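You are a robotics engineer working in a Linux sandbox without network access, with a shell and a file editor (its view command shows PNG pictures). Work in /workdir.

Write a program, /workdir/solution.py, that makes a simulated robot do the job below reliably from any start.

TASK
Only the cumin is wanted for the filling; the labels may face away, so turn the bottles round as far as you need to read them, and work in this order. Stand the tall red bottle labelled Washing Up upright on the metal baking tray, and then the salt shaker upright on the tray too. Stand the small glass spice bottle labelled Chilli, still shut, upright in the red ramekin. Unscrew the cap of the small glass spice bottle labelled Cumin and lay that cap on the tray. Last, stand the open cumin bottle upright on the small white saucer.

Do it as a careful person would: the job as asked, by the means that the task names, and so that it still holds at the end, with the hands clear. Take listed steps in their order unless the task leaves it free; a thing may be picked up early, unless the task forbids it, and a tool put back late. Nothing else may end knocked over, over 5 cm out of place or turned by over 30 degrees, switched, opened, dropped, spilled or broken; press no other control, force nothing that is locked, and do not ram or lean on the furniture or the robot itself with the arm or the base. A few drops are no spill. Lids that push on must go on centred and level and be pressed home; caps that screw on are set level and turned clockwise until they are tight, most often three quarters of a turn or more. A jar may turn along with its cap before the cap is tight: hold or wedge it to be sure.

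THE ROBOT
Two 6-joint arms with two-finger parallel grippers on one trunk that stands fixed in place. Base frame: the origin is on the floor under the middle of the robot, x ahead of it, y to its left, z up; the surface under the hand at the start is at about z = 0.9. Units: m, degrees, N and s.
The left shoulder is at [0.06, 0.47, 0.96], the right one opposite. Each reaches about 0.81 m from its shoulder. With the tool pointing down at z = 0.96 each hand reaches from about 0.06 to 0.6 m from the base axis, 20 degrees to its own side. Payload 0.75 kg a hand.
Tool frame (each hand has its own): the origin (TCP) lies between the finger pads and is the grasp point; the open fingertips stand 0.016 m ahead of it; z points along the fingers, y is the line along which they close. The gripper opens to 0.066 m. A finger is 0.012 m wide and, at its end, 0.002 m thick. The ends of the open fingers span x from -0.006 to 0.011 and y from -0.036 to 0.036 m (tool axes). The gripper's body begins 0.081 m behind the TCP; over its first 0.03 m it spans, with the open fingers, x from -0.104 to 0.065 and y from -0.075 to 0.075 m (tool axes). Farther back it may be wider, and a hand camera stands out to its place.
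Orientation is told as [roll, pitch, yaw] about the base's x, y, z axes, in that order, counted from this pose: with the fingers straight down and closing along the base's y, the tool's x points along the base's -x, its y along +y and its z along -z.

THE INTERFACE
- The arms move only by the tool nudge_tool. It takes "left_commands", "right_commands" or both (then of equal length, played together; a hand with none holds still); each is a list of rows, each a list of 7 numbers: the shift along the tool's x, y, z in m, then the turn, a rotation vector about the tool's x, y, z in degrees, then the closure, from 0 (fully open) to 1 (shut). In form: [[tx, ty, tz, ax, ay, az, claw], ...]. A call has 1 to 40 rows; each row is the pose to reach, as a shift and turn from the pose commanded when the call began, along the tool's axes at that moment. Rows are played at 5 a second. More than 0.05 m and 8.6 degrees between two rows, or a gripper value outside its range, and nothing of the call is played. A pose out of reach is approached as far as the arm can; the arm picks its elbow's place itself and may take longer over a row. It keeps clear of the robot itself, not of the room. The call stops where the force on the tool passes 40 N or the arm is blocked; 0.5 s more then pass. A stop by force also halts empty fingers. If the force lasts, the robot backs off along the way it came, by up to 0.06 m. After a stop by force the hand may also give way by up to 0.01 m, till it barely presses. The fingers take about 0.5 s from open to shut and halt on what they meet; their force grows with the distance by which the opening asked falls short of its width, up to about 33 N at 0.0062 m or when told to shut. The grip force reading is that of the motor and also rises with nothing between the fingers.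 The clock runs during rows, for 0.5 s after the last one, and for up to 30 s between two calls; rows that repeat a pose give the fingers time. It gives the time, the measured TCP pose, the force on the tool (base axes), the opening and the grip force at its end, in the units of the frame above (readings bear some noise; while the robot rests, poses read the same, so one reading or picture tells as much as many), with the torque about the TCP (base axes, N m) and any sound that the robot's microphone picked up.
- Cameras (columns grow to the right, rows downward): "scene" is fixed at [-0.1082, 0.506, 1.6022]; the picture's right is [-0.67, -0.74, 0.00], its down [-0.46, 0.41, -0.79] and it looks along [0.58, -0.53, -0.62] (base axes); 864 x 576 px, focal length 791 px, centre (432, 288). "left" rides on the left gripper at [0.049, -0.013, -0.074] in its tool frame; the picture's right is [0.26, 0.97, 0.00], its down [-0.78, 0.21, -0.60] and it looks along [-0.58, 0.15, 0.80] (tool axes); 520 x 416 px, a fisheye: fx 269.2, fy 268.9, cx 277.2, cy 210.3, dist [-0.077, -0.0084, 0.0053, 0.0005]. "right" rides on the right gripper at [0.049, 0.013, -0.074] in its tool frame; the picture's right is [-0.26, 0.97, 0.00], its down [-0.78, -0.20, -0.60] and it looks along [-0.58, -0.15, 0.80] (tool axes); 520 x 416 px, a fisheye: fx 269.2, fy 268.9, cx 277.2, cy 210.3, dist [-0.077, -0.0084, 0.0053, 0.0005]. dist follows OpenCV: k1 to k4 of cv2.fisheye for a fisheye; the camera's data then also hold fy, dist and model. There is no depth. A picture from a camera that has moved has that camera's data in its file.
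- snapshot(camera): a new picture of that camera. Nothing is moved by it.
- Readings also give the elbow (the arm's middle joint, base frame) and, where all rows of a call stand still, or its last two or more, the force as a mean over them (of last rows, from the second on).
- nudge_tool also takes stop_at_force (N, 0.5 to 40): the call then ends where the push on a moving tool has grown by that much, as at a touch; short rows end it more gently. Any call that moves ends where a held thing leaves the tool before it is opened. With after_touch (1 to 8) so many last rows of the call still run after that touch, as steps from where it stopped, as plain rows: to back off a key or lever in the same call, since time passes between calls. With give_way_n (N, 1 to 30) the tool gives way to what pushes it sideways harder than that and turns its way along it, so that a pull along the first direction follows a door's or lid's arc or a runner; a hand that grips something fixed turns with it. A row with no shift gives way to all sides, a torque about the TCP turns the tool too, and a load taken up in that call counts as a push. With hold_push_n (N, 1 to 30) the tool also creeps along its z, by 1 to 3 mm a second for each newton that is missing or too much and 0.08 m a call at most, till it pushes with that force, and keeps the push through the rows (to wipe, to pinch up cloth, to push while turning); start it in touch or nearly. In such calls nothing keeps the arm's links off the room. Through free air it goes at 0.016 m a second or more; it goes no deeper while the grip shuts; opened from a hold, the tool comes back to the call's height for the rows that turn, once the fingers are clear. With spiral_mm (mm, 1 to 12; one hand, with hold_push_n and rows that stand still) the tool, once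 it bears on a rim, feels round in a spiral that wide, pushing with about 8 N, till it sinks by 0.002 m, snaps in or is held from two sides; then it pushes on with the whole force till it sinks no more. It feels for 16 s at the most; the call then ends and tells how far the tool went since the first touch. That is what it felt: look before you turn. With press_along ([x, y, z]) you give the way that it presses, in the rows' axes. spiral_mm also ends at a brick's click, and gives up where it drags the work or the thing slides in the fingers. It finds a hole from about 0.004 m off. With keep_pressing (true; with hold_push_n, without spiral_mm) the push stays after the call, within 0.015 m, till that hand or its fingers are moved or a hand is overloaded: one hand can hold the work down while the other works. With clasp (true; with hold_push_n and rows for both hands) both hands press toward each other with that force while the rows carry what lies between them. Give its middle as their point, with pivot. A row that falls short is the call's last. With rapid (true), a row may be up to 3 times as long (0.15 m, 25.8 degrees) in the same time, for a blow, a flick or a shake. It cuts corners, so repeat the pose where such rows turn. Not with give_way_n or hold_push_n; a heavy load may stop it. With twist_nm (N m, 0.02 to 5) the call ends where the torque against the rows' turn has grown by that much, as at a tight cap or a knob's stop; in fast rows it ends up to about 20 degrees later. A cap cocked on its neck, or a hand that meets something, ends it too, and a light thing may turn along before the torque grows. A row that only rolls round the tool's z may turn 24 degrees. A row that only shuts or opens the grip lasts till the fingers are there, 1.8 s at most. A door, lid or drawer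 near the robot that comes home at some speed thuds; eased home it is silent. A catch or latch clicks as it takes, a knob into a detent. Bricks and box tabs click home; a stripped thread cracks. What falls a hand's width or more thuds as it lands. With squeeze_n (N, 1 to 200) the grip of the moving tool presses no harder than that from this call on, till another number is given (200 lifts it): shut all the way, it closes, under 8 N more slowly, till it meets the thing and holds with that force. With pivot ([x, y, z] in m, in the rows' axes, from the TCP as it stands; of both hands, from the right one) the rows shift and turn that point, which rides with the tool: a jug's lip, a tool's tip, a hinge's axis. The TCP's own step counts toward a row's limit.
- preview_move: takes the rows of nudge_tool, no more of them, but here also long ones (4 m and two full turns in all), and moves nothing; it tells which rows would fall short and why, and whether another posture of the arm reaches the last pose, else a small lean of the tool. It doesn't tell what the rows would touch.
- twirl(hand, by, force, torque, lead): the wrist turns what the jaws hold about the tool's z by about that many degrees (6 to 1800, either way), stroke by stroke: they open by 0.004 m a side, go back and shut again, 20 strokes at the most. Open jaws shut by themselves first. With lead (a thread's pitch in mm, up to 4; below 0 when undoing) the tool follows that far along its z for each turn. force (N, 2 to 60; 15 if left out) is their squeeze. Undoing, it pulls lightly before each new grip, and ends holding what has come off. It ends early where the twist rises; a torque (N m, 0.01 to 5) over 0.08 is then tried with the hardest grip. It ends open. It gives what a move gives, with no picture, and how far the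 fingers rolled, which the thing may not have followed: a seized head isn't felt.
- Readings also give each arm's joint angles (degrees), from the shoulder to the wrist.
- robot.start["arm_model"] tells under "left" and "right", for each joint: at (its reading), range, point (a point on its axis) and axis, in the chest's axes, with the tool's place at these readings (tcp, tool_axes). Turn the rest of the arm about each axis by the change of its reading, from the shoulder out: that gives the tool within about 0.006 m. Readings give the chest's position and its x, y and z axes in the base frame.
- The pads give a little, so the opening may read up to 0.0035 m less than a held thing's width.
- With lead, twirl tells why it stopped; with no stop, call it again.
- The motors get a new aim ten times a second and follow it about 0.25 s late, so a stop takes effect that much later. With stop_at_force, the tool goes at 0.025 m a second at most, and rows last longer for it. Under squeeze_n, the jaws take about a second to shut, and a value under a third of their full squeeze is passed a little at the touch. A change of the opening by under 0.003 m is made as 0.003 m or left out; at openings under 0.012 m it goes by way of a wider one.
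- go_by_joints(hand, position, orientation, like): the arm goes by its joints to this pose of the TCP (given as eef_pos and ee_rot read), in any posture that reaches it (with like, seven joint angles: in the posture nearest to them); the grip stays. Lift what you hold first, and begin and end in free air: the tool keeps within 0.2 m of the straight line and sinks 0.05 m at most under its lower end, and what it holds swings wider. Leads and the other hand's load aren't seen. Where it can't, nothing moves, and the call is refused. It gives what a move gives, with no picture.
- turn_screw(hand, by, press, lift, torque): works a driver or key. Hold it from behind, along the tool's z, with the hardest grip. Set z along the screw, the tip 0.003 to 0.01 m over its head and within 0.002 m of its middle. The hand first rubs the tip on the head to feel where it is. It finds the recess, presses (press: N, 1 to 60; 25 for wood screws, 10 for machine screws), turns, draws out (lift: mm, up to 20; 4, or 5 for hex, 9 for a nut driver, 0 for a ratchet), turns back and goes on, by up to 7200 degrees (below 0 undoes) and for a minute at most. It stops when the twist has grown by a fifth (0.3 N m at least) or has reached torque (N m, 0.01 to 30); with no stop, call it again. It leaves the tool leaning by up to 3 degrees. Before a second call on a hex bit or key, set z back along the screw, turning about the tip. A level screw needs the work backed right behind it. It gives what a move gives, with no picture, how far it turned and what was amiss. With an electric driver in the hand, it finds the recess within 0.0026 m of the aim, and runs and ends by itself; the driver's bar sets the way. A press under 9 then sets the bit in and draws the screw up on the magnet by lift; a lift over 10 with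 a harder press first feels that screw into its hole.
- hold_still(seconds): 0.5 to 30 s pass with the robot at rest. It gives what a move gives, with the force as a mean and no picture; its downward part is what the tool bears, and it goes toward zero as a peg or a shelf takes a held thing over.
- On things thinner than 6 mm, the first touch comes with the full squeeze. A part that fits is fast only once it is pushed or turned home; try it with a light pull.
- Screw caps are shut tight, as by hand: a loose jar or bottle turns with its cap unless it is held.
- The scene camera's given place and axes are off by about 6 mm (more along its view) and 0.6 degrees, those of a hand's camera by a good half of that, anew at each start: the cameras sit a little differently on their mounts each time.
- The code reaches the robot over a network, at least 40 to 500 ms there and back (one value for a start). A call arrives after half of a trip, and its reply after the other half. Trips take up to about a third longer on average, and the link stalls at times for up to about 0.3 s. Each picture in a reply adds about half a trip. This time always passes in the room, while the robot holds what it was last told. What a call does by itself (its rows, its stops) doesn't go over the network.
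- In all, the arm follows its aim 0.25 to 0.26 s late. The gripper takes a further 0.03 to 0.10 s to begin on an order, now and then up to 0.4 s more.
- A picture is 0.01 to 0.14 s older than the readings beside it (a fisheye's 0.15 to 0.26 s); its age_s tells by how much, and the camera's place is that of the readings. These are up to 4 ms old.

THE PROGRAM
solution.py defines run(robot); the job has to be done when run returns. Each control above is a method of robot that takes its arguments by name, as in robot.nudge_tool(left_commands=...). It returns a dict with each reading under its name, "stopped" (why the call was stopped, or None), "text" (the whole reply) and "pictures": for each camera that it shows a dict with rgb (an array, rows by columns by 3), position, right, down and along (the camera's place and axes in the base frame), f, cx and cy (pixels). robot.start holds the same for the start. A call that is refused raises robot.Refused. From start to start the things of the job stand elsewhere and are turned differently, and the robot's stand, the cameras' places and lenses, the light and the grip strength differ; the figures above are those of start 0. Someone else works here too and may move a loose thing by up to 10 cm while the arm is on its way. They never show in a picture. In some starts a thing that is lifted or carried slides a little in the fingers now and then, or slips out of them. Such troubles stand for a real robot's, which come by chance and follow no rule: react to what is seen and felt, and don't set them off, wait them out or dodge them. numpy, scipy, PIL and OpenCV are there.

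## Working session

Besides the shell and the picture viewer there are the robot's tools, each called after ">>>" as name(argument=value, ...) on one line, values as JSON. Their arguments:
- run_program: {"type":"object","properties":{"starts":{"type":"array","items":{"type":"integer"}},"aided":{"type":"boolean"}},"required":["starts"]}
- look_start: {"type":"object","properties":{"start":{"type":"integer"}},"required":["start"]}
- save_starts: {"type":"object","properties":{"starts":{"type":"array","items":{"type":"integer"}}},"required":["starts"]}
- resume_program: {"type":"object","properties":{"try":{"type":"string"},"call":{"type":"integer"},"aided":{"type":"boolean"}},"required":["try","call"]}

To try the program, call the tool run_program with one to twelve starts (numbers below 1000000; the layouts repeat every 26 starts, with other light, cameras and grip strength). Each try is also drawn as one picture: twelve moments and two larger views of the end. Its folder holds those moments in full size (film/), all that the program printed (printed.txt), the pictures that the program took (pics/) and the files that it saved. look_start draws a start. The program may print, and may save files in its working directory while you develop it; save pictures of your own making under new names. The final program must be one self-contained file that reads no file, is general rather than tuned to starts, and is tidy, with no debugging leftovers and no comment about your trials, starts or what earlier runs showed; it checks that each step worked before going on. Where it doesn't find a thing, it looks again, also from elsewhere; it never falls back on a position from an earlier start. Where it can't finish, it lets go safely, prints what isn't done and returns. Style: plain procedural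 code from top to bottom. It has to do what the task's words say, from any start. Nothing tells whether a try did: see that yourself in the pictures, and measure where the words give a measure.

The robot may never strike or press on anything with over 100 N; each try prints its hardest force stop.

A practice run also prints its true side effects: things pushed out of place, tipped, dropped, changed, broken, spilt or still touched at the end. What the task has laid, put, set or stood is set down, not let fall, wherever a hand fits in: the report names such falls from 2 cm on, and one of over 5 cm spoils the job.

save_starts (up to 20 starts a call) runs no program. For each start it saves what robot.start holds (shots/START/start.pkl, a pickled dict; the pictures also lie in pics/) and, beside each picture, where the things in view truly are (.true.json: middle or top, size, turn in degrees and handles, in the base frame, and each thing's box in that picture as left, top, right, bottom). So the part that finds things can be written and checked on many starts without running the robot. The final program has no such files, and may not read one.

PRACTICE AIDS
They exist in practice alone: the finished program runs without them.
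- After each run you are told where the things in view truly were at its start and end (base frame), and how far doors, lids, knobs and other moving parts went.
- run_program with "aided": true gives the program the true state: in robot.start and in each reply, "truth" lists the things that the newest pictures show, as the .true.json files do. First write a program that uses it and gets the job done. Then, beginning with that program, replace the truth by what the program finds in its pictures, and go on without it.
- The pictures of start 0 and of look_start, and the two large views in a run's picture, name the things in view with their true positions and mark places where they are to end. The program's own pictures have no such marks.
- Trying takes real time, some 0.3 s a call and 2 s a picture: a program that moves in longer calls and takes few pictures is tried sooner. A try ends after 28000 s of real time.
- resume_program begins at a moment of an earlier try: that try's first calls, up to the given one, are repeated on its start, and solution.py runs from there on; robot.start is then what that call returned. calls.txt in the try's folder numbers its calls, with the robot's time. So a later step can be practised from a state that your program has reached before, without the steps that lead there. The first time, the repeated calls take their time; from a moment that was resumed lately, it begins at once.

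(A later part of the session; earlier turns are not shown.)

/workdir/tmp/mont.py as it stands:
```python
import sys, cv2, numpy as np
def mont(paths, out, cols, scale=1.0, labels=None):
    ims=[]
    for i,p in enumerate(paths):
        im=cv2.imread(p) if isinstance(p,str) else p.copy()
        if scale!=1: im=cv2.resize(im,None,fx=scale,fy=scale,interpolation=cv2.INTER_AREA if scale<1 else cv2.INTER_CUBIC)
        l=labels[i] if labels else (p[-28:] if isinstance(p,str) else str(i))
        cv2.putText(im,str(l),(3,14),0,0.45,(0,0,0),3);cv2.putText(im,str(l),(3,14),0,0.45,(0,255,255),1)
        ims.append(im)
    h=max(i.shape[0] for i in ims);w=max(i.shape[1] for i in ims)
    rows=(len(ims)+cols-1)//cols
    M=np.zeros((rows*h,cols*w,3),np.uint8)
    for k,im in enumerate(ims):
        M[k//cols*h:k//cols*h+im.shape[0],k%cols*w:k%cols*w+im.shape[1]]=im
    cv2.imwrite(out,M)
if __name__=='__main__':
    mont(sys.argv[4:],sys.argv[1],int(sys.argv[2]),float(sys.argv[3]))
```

View /workdir/tmp/a.png

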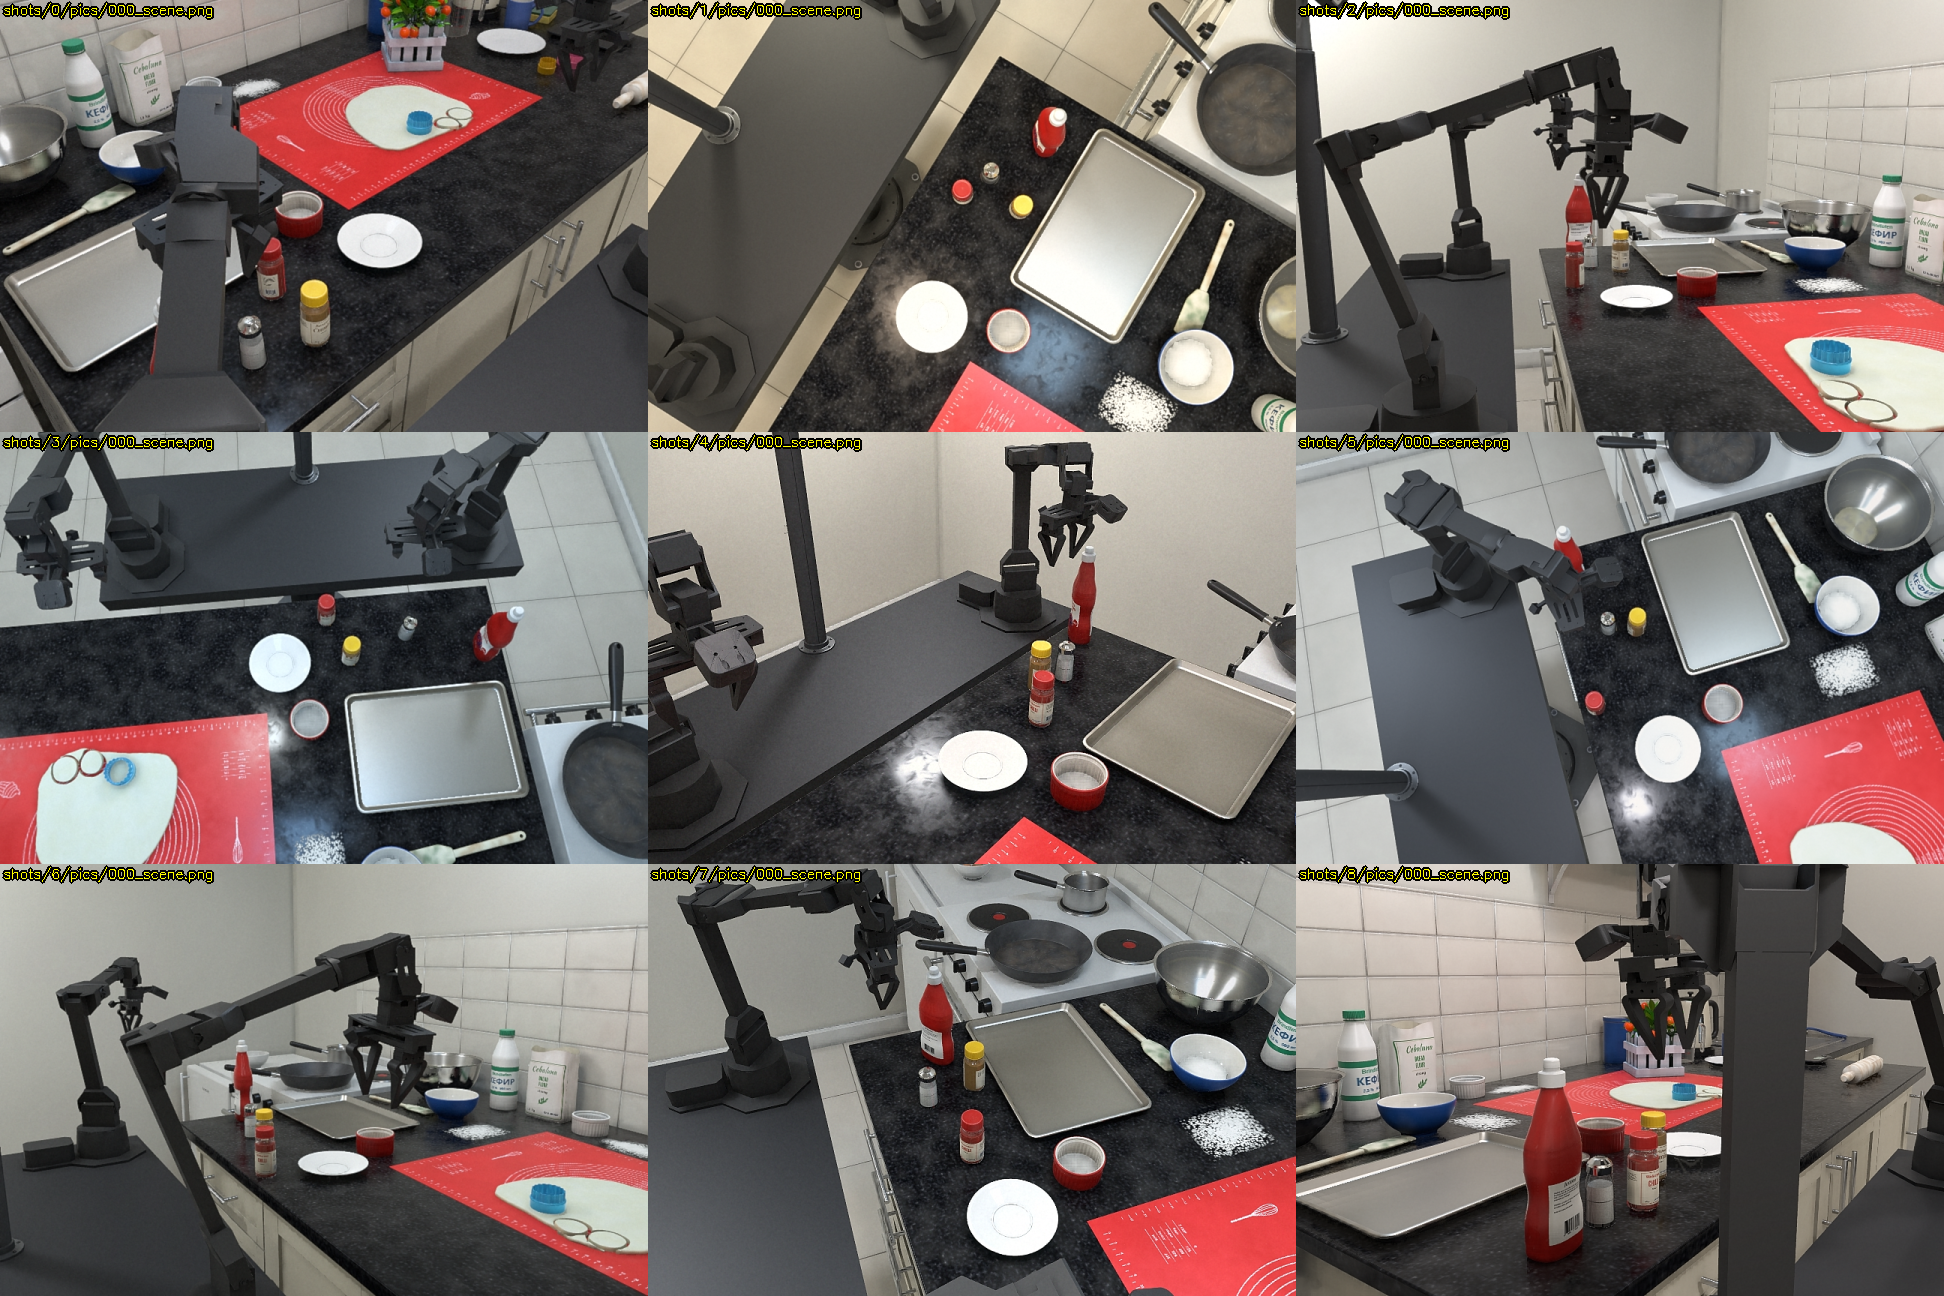

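```bash
cd /workdir; python3 tmp/mont.py tmp/a.png 3 0.75 shots/{9,10,11,12,13,14,15,16,17}/pics/000_scene.png; python3 tmp/mont.py tmp/b.png 3 0.75 shots/{18,19,20,21,22,23,24,25,26}/pics/000_scene.png;  python3 tmp/mont.py tmp/c.png 4 0.9 shots/{0,1,2,3,4,5,6,7,8,9,10,11}/pics/000_left.png
python3 - <<'E'
import json,pickle,numpy as np
for s in range(40):
    d=pickle.load(open(f'/workdir/shots/{s}/start.pkl','rb'))
    p=d['pictures']
    print(s,d['left_eef_pos'],d['left_ee_rot'],d['right_eef_pos'],p['scene']['position'],p['scene']['f'],p['scene']['rgb'].shape[:2],p['left']['f'],p['left']['rgb'].shape[:2],p['left'].get('model'),p['right'].get('model'),d['chest position'])
E
```

```text
0 [0.3101, 0.2817, 1.1609] [0.3, 0.4, 0.0] [0.3007, -0.4703, 1.158] [-0.1082  0.506   1.6022] 791.3 (576, 864) 269.2 (416, 520) fisheye fisheye [0.0002, 0.0, 0.9602]
1 [0.1948, 0.7027, 1.1302] [-1.3, 0.9, 0.1] [0.3006, -0.47, 1.1583] [0.4341 0.039  2.1725] 791.3 (576, 864) 269.2 (416, 520) fisheye fisheye [-0.0, -0.0, 0.9601]
2 [0.3055, 0.287, 1.1651] [0.4, 0.4, 0.0] [0.3007, -0.4698, 1.1584] [ 0.1731 -1.258   1.2997] 791.3 (576, 864) 269.2 (416, 520) fisheye fisheye [-0.0002, -0.0001, 0.96]
3 [0.2902, 0.2043, 1.1377] [0.4, 0.3, 0.0] [0.3001, -0.4701, 1.1583] [ 0.7676 -0.0442  1.9528] 593.0 (576, 864) 269.2 (416, 520) fisheye fisheye [0.0, -0.0001, 0.96]
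4 [0.3162, 0.2751, 1.1382] [0.4, 0.3, 0.3] [0.3007, -0.4699, 1.1584] [ 0.9053 -0.6828  1.5856] 773.2 (576, 864) 269.2 (416, 520) fisheye fisheye [0.0, 0.0002, 0.9601]
5 [0.2922, 0.2008, 1.1375] [0.5, 0.3, 0.0] [0.3008, -0.4705, 1.1582] [ 0.3181 -0.1298  2.0041] 626.9 (576, 864) 269.2 (416, 520) fisheye fisheye [-0.0, 0.0001, 0.96]
6 [0.2095, 0.6936, 1.1317] [-1.3, 0.9, 0.2] [0.3008, -0.4697, 1.1591] [-0.1808 -1.1395  1.3495] 791.3 (576, 864) 269.2 (416, 520) fisheye fisheye [-0.0002, -0.0, 0.9599]
7 [0.3162, 0.2748, 1.1379] [0.4, 0.4, 0.0] [0.3007, -0.4695, 1.1585] [ 0.1814 -0.6271  1.7294] 784.5 (576, 864) 269.2 (416, 520) fisheye fisheye [0.0001, 0.0001, 0.9601]
8 [0.2961, 0.1956, 1.138] [0.4, 0.3, 0.0] [0.2846, -0.0598, 1.1383] [-0.0643  0.7828  1.2177] 791.3 (576, 864) 269.2 (416, 520) fisheye fisheye [-0.0001, -0.0001, 0.9599]
9 [0.3212, 0.3076, 1.138] [0.3, 0.4, 0.0] [0.3006, -0.4703, 1.1581] [ 0.4271 -0.3712  1.9468] 791.3 (576, 864) 269.2 (416, 520) fisheye fisheye [-0.0, 0.0001, 0.96]
10 [0.2089, 0.694, 1.1294] [-1.4, 1.0, 0.1] [0.3004, -0.4704, 1.1584] [ 0.0628 -0.4826  1.8933] 791.3 (576, 864) 269.2 (416, 520) fisheye fisheye [0.0001, -0.0001, 0.96]
11 [0.2792, 0.2186, 1.1372] [0.5, 0.4, 0.0] [0.3006, -0.4703, 1.1584] [-0.2237  1.2093  2.0141] 791.3 (576, 864) 269.2 (416, 520) fisheye fisheye [0.0001, -0.0001, 0.96]
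12 [0.2568, 0.1361, 1.1369] [0.6, 0.4, 0.0] [0.2772, -0.0857, 1.1367] [ 0.3587 -0.8723  1.8437] 791.3 (576, 864) 269.2 (416, 520) fisheye fisheye [-0.0001, 0.0, 0.96]
13 [0.3598, 0.4097, 1.1381] [0.0, 0.5, -0.1] [0.3003, -0.4697, 1.1586] [ 0.2079 -0.2794  1.9604] 680.0 (576, 864) 269.2 (416, 520) fisheye fisheye [-0.0003, 0.0001, 0.9599]
14 [0.293, 0.1988, 1.1376] [0.4, 0.4, 0.0] [0.3007, -0.4701, 1.1581] [ 0.0852 -0.6617  2.1319] 791.3 (576, 864) 269.2 (416, 520) fisheye fisheye [0.0002, 0.0, 0.9601]
15 [0.275, 0.2244, 1.138] [0.4, 0.3, 0.1] [0.3006, -0.4705, 1.1586] [ 0.5902 -0.1053  2.0104] 542.4 (576, 864) 269.2 (416, 520) fisheye fisheye [-0.0001, 0.0, 0.96]
16 [0.2818, 0.2159, 1.1624] [0.5, 0.3, 0.0] [0.3009, -0.4698, 1.1583] [-0.1547  0.371   1.6511] 736.4 (576, 864) 269.2 (416, 520) fisheye fisheye [0.0, 0.0001, 0.9601]
17 [0.3085, 0.2833, 1.1748] [0.3, 0.3, 0.0] [0.3003, -0.4704, 1.1585] [ 0.7578 -0.7839  1.535 ] 781.2 (576, 864) 269.2 (416, 520) fisheye fisheye [-0.0, 0.0001, 0.9598]
18 [0.2233, 0.6832, 1.128] [-1.1, 1.0, 0.1] [0.2751, -0.0933, 1.1366] [-0.2437 -0.9813  2.093 ] 791.3 (576, 864) 269.2 (416, 520) fisheye fisheye [0.0, -0.0002, 0.9601]
19 [0.2255, 0.6819, 1.1301] [-1.2, 0.9, 0.0] [0.2851, -0.056, 1.1375] [0.4576 0.1597 2.0723] 791.3 (576, 864) 269.2 (416, 520) fisheye fisheye [-0.0002, 0.0001, 0.96]
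20 [0.2955, 0.1948, 1.1374] [0.4, 0.5, -0.1] [0.2825, -0.067, 1.136] [0.317  0.7178 1.6784] 682.7 (576, 864) 269.2 (416, 520) fisheye fisheye [0.0, -0.0002, 0.9602]
21 [0.3036, 0.2885, 1.1379] [0.3, 0.4, 0.0] [0.3006, -0.4697, 1.1587] [ 2.2660e-01 -2.0000e-04  2.0097e+00] 731.5 (576, 864) 269.2 (416, 520) fisheye fisheye [0.0001, -0.0001, 0.9599]
22 [0.2958, 0.1957, 1.1377] [0.5, 0.3, 0.0] [0.3006, -0.4705, 1.1579] [-0.1254  0.0242  1.5044] 352.3 (576, 864) 269.2 (416, 520) fisheye fisheye [-0.0, -0.0, 0.9599]
23 [0.2778, 0.2205, 1.1374] [0.5, 0.4, 0.0] [0.3004, -0.4706, 1.1583] [6.178e-01 1.300e-03 1.998e+00] 584.5 (576, 864) 269.2 (416, 520) fisheye fisheye [0.0, -0.0001, 0.9601]
24 [0.1979, 0.701, 1.1546] [-1.3, 0.9, 0.1] [0.2844, -0.0583, 1.1361] [0.3708 0.2907 2.0427] 741.5 (576, 864) 269.2 (416, 520) fisheye fisheye [-0.0001, -0.0002, 0.96]
25 [0.2916, 0.2023, 1.1374] [0.5, 0.3, -0.1] [0.2844, -0.0594, 1.1358] [-0.1232  0.0027  1.5021] 394.3 (576, 864) 269.2 (416, 520) fisheye fisheye [0.0001, -0.0001, 0.9602]
26 [0.2919, 0.2014, 1.1373] [0.5, 0.4, 0.0] [0.3006, -0.4701, 1.158] [-0.3041  0.3901  1.4282] 710.0 (576, 864) 269.2 (416, 520) fisheye fisheye [0.0001, -0.0001, 0.9599]
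27 [0.2973, 0.2949, 1.1835] [0.3, 0.2, -0.1] [0.2846, -0.0577, 1.1356] [0.6609 0.0293 1.9144] 583.1 (576, 864) 269.2 (416, 520) fisheye fisheye [0.0, 0.0, 0.96]
28 [0.2904, 0.2041, 1.1723] [0.5, 0.3, 0.0] [0.3003, -0.47, 1.1584] [-0.2019  0.4319  1.588 ] 767.1 (576, 864) 269.2 (416, 520) fisheye fisheye [0.0001, -0.0, 0.96]
29 [0.2922, 0.2009, 1.1374] [0.4, 0.3, 0.0] [0.3002, -0.4698, 1.1584] [ 0.5775 -0.2189  1.9822] 730.5 (576, 864) 269.2 (416, 520) fisheye fisheye [-0.0, -0.0003, 0.9601]
30 [0.2807, 0.2156, 1.1378] [0.3, 0.4, -0.1] [0.3007, -0.4699, 1.1583] [ 0.8624 -0.5879  1.7222] 765.1 (576, 864) 269.2 (416, 520) fisheye fisheye [-0.0001, -0.0, 0.9599]
31 [0.2927, 0.2995, 1.1381] [0.3, 0.3, 0.0] [0.3006, -0.4705, 1.1581] [ 0.6749 -0.1339  1.977 ] 539.7 (576, 864) 269.2 (416, 520) fisheye fisheye [-0.0, 0.0002, 0.96]
32 [0.3153, 0.2755, 1.138] [0.3, 0.4, -0.1] [0.2864, -0.0546, 1.1303] [-0.7109 -1.6253  1.5858] 791.3 (576, 864) 269.2 (416, 520) fisheye fisheye [0.0001, 0.0, 0.96]
33 [0.3593, 0.3524, 1.1376] [0.3, 0.5, 0.0] [0.3008, -0.4696, 1.1584] [ 0.3673 -0.7274  1.6795] 789.8 (576, 864) 269.2 (416, 520) fisheye fisheye [-0.0001, -0.0002, 0.9602]
34 [0.2884, 0.2069, 1.138] [0.4, 0.3, 0.0] [0.3002, -0.4703, 1.1583] [-0.2935  0.4584  1.3382] 712.4 (576, 864) 269.2 (416, 520) fisheye fisheye [0.0001, 0.0, 0.9601]
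35 [0.2818, 0.2152, 1.1379] [0.4, 0.3, -0.1] [0.2917, -0.0434, 1.1355] [ 0.2801 -0.8499  1.7826] 791.3 (576, 864) 269.2 (416, 520) fisheye fisheye [-0.0, 0.0001, 0.9601]
36 [0.3183, 0.2715, 1.1384] [0.3, 0.3, -0.1] [0.3003, -0.4705, 1.1582] [-0.7201  0.7994  1.9899] 791.3 (576, 864) 269.2 (416, 520) fisheye fisheye [-0.0, 0.0, 0.96]
37 [0.3204, 0.2696, 1.1375] [0.4, 0.4, -0.1] [0.3006, -0.4702, 1.1587] [-0.6871  0.6301  2.1449] 791.3 (576, 864) 269.2 (416, 520) fisheye fisheye [0.0001, 0.0, 0.9598]
38 [0.3024, 0.1852, 1.1595] [0.6, 0.3, -0.1] [0.2777, -0.085, 1.1366] [ 0.2462 -0.8272  1.8729] 791.3 (576, 864) 269.2 (416, 520) fisheye fisheye [-0.0001, 0.0, 0.9602]
39 [0.2628, 0.3256, 1.1994] [0.2, 0.4, -0.1] [0.3002, -0.4696, 1.1589] [ 0.5092 -0.3168  1.9804] 687.4 (576, 864) 269.2 (416, 520) fisheye fisheye [-0.0001, -0.0002, 0.9599]
```

View /workdir/tmp/a.png

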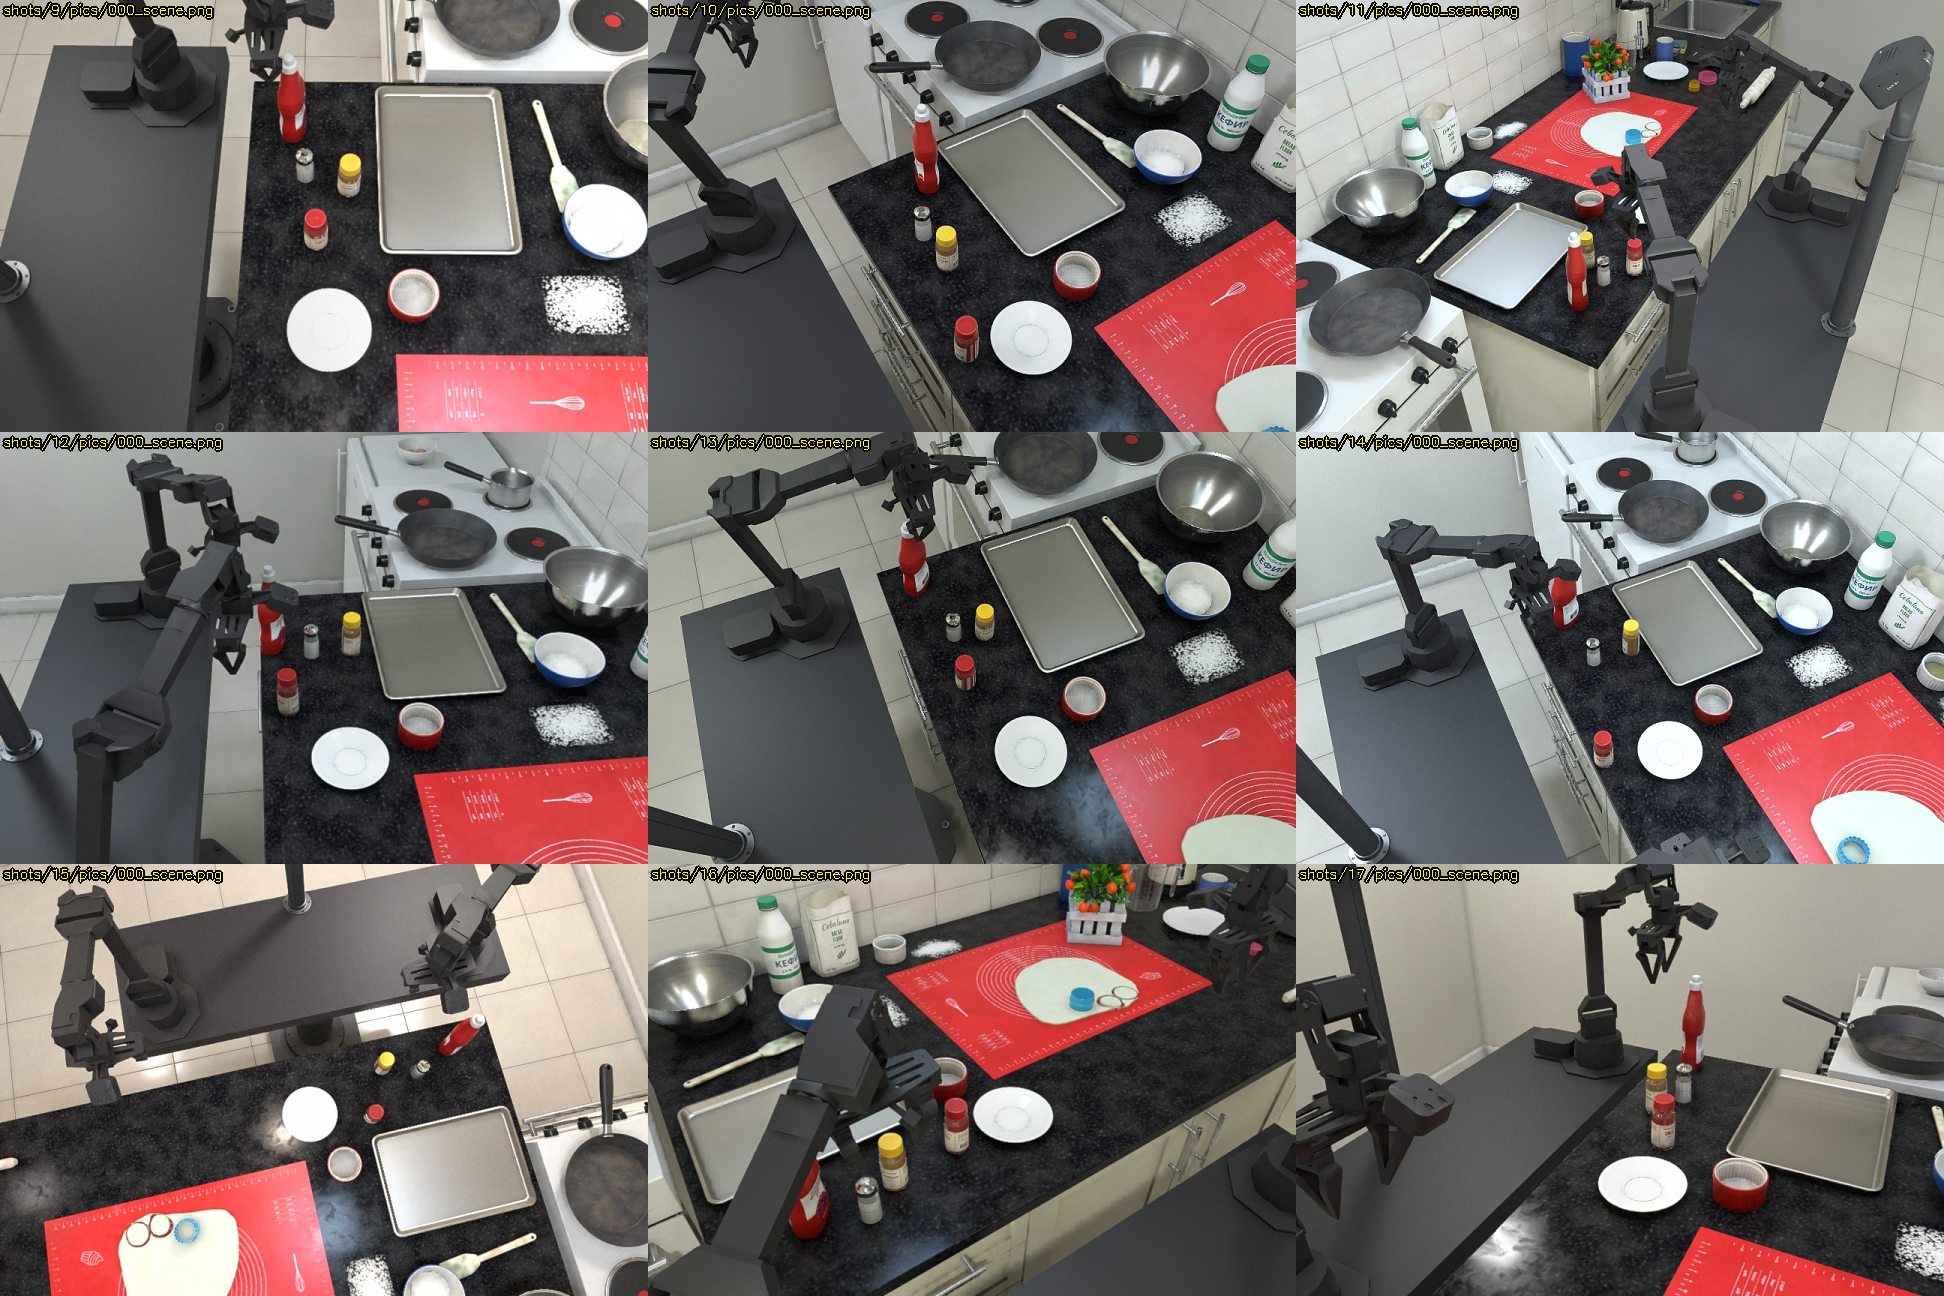

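View /workdir/tmp/b.png

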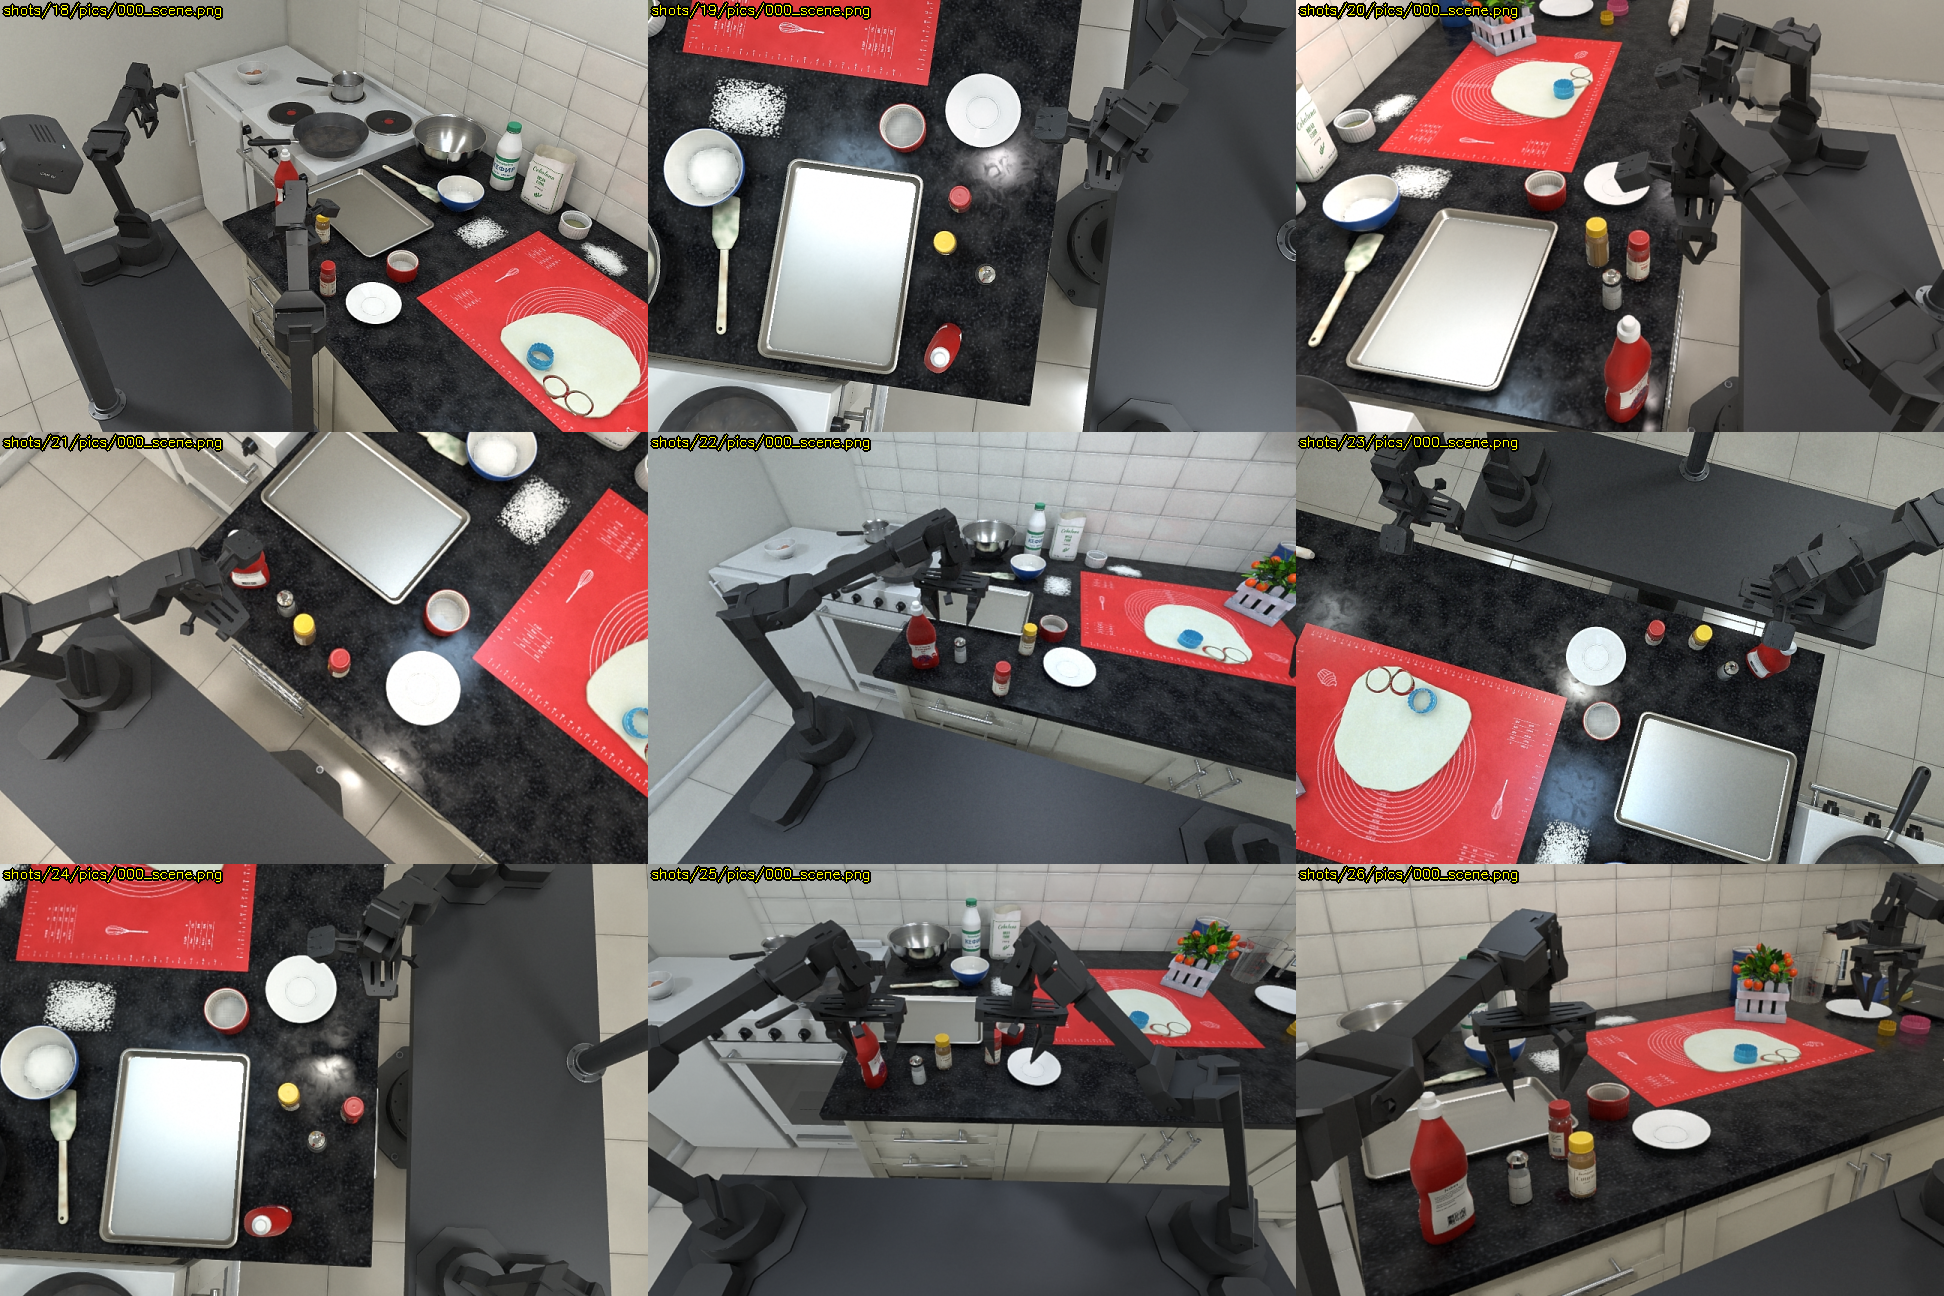

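View /workdir/tmp/c.png

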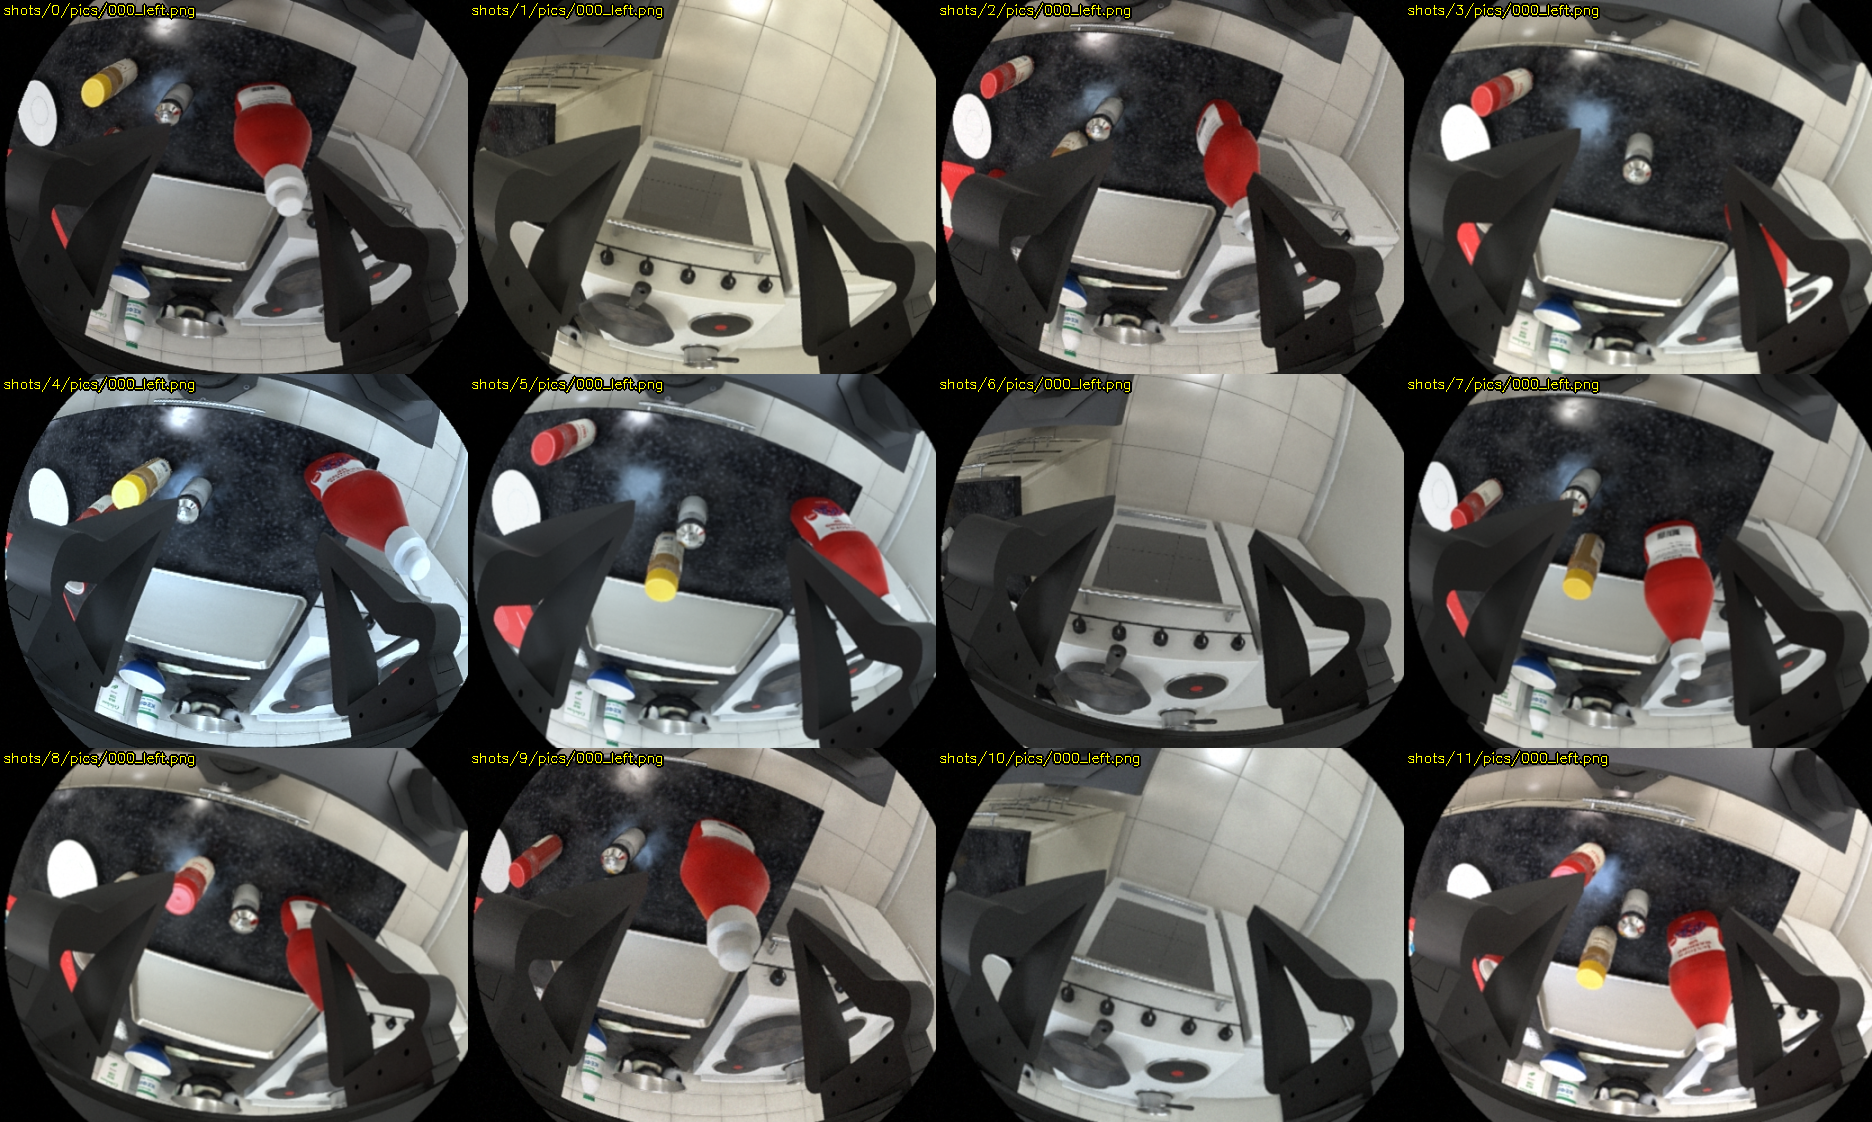

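```bash
cd /workdir; cat > tmp/cam.py <<'E'
import numpy as np, cv2, json, pickle
def project(c,P):
    P=np.atleast_2d(P)-np.array(c['position'])
    X=np.stack([P@np.array(c['right']),P@np.array(c['down']),P@np.array(c['along'])],-1)
    if c.get('model')=='fisheye':
        r=np.hypot(X[:,0],X[:,1]);th=np.arctan2(r,X[:,2]);k=c['dist']
        td=th*(1+k[0]*th**2+k[1]*th**4+k[2]*th**6+k[3]*th**8)
        s=td/np.maximum(r,1e-9)
        return np.stack([c['cx']+c['f']*X[:,0]*s,c['cy']+c['fy']*X[:,1]*s],-1)
    return np.stack([c['cx']+c['f']*X[:,0]/X[:,2],c['cy']+c['f']*X[:,1]/X[:,2]],-1)
def corners(t):
    s=np.array(t['size'])/2;a=np.radians(t['yaw']);R=np.array([[np.cos(a),-np.sin(a),0],[np.sin(a),np.cos(a),0],[0,0,1]])
    return np.array(t['centre'])+np.array([[i,j,k] for i in(-1,1) for j in(-1,1) for k in(-1,1)])*s@R.T
E
python3 - <<'E'
import sys; sys.path.insert(0,'tmp')
from cam import *
from mont import mont
for s in [0,3,5]:
  d=pickle.load(open(f'shots/{s}/start.pkl','rb'))
  for cn in ['scene','left']:
    c=d['pictures'][cn]
    for t in json.load(open(f'shots/{s}/pics/000_{cn}.true.json'))['things']:
        if 'box' in t and 'size' in t:
            p=project(c,corners(t)); print(s,cn,t['name'],t['box'],np.round(np.r_[p.min(0),p.max(0)]-t['box'],1))
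ims=[];L=[]
for s in range(40):
  d=pickle.load(open(f'shots/{s}/start.pkl','rb'))
  c=d['pictures']['scene']
  for t in json.load(open(f'shots/{s}/pics/000_scene.true.json'))['things']:
    if t['name']=='spice jar' and 'box' in t and c['position'][2]<1.75:
        b=t['box'];cx,cy=(b[0]+b[2])/2,(b[1]+b[3])/2
        im=cv2.getRectSubPix(c['rgb'][...,::-1].copy(),(56,84),(cx,cy))
        ims.append(cv2.resize(im,None,fx=3,fy=3,interpolation=cv2.INTER_CUBIC));L.append(f"{s} {t['yaw']}")
mont(ims,'tmp/a.png',10,1,L)
E
```

```text
0 scene washing-up liquid [200, 395, 214, 499] [-39.2 -40.8  81.5  91. ]
0 scene baking tray [5, 274, 342, 497] [ -7.9 -33.   33.5   4.6]
0 scene salt shaker [316, 420, 358, 495] [-16.3 -21.1   3.3   1.3]
0 scene spice jar [342, 340, 381, 401] [ -8.1 -31.2  -0.8  -4.6]
0 scene ramekin [366, 255, 431, 317] [-14.2 -14.2  11.1   4.1]
0 scene spice jar [400, 400, 440, 463] [-12.4 -37.9   3.7   1.5]
0 scene saucer [450, 285, 563, 357] [-24.7 -18.1  19.9  23.1]
0 scene lid [401, 373, 437, 410] [-10.9 -11.1   4.1   0.1]
0 scene lid [347, 317, 376, 349] [-11.2  -9.   -0.6  -5.5]
0 scene round dough cutter [542, 147, 577, 181] [-7.3 -8.2  8.4 -0.8]
0 left washing-up liquid [260, 91, 348, 241] [-2.  14.9 51.  41.9]
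0 left baking tray [131, 190, 311, 301] [-28.4  -2.8  17.2  20.6]
0 left salt shaker [170, 88, 219, 142] [ 1.6 15.6  9.6 25.6]
0 left spice jar [116, 140, 137, 151] [-25.6   9.7  16.6  70.7]
0 left spice jar [99, 60, 158, 116] [-3.6 16.4  7.4 20.2]
0 left saucer [9, 61, 83, 173] [16.7 31.9 -4.1  3.7]
0 left lid [85, 76, 129, 124] [10.3 15.9  5.1 11.2]
3 scene washing-up liquid [631, 233, 699, 306] [  1.4 -13.4  19.1   6.4]
3 scene baking tray [459, 331, 706, 509] [ 2.3  4.3 10.5 10.3]
3 scene salt shaker [529, 246, 557, 280] [1.4 0.2 8.8 7.7]
3 scene spice jar [424, 231, 447, 259] [ 2.2 -8.2  3.6  7.4]
3 scene ramekin [386, 357, 439, 411] [ 2.5  5.4  7.2 12. ]
3 scene spice jar [455, 284, 481, 312] [ 2.1 -7.2  6.3  8.8]
3 scene saucer [332, 269, 414, 347] [ 1.6  4.5  7.7 14.3]
3 scene lid [424, 216, 446, 240] [3.3 7.  3.5 7.2]
3 scene lid [458, 272, 481, 296] [2.3 5.4 5.1 9. ]
3 scene round dough cutter [138, 434, 181, 471] [ 1.   5.3  6.3 15.4]
3 left washing-up liquid [346, 226, 447, 366] [  3.6 -35.8  13.6  -4.6]
3 left baking tray [140, 231, 362, 337] [ -5.7 -17.3   3.   -1.3]
3 left salt shaker [243, 145, 279, 205] [ -9.7 -10.4   5.4   5.9]
3 left spice jar [86, 71, 148, 126] [-15.7  -1.8  -3.    4.6]
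3 left ramekin [81, 247, 98, 260] [-10.4 -43.4  27.4   6.6]
3 left saucer [36, 100, 106, 182] [ 0.6  9.5 -2.1 20.2]
3 left lid [70, 84, 114, 134] [-0.   1.1 -6.3 -4.4]
5 scene washing-up liquid [343, 125, 385, 188] [-19.1 -31.2   3.5  15.1]
5 scene baking tray [460, 105, 659, 324] [ -4.5 -10.    3.2   0.4]
5 scene salt shaker [405, 240, 428, 273] [ -8.3 -13.8  -0.6  -3.5]
5 scene spice jar [386, 352, 413, 378] [-12.  -18.3   0.5   0. ]
5 scene ramekin [541, 336, 596, 389] [-10.6 -10.4   5.1   4.1]
5 scene spice jar [442, 246, 467, 273] [ -6.8 -23.1   2.5  -1.6]
5 scene saucer [452, 378, 540, 467] [-14.1 -14.4   7.8   8.1]
5 scene lid [444, 234, 467, 259] [ -7.  -10.2   1.   -2.8]
5 scene lid [386, 346, 410, 371] [-10.4 -10.9   0.3  -0.5]
5 left washing-up liquid [357, 135, 480, 282] [10.3  2.6 37.8 28.8]
5 left baking tray [127, 224, 352, 330] [  8.7 -11.9  15.2   4.6]
5 left salt shaker [231, 132, 268, 195] [ 5.7  0.1 20.3 13.4]
5 left spice jar [81, 39, 151, 101] [-1.  11.1  9.6 14.1]
5 left spice jar [199, 175, 241, 230] [10.1  0.6 14.6 25.2]
5 left saucer [20, 84, 95, 183] [17.1 23.6  9.8 17.6]
5 left lid [196, 216, 234, 254] [14.5 -0.2 15.1  1.8]
5 left lid [62, 50, 116, 110] [17.9 10.1  9.6  3.6]
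```

View /workdir/tmp/a.png

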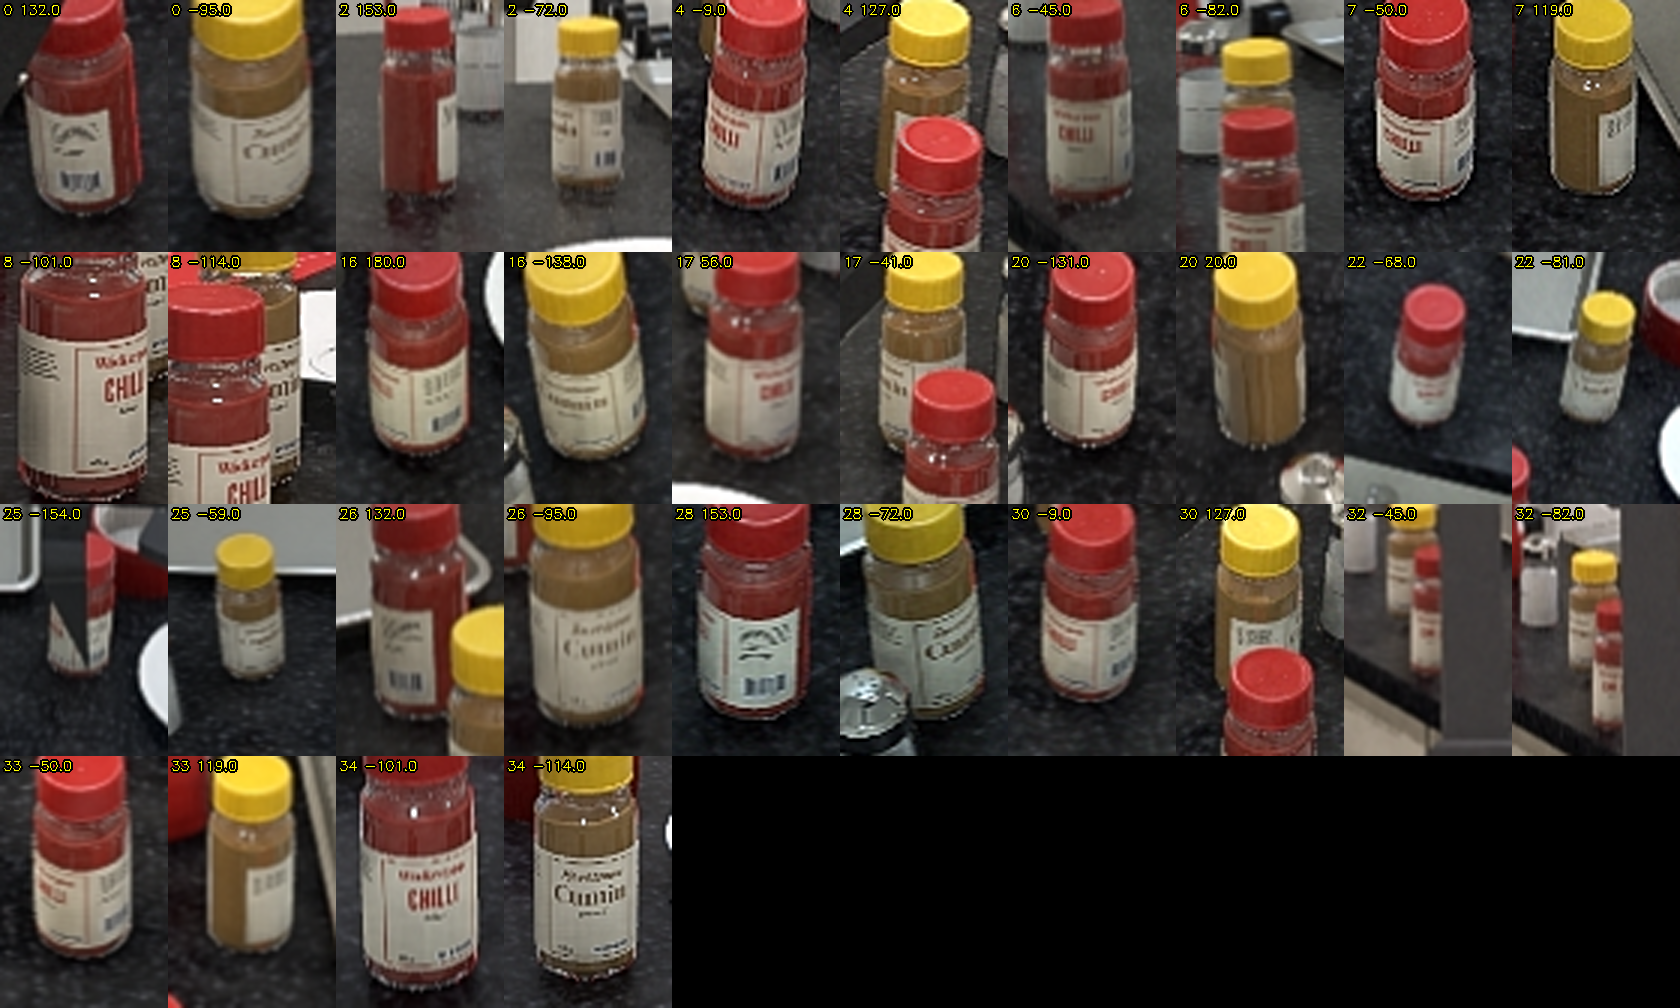

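```bash
cd /workdir; cat > solution.py <<'E'
import numpy as np, time, pickle
def run(robot):
    print([a for a in dir(robot) if not a.startswith('_')])
    print(robot.start.keys())
    print(robot.start.get('truth'))
    t=time.time()
    r=robot.nudge_tool(left_commands=[[0,0,-0.02*i,0,0,0,0] for i in range(1,4)])
    print(time.time()-t, r.keys(), r['pictures'].keys()); print(r['text'])
    t=time.time()
    r=robot.snapshot(camera='left')
    print(time.time()-t, r.keys(), r['pictures'].keys()); print(r['text'])
    t=time.time()
    r=robot.hold_still(seconds=1)
    print(time.time()-t, r.keys(), r['pictures'].keys()); print(r['text'])
    t=time.time()
    r=robot.preview_move(left_commands=[[-0.5,0,0,0,0,0,0]])
    print(time.time()-t, r.keys()); print(r['text'])
    t=time.time()
    r=robot.go_by_joints(hand='left',position=[0.4,0.3,1.25],orientation=[0,-40,-30])
    print(time.time()-t, r.keys(), r['pictures'].keys()); print(r['text'])
    t=time.time()
    r=robot.nudge_tool(right_commands=[[0,0,-0.02*i,0,0,0,0] for i in range(1,4)])
    print(time.time()-t, r.keys(), r['pictures'].keys()); print(r['text'])
    t=time.time()
    r=robot.nudge_tool(left_commands=[[0,0,0,0,0,0,0.5]],right_commands=[[0,0,0,0,0,0,1]])
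    print(time.time()-t, r.keys(), r['pictures'].keys()); print(r['text'])
    t=time.time()
    r=robot.twirl(hand='right',by=-90,lead=-3)
    print(time.time()-t, r.keys(), r['pictures'].keys()); print(r['text'])
E
```

```text
(no output)
```

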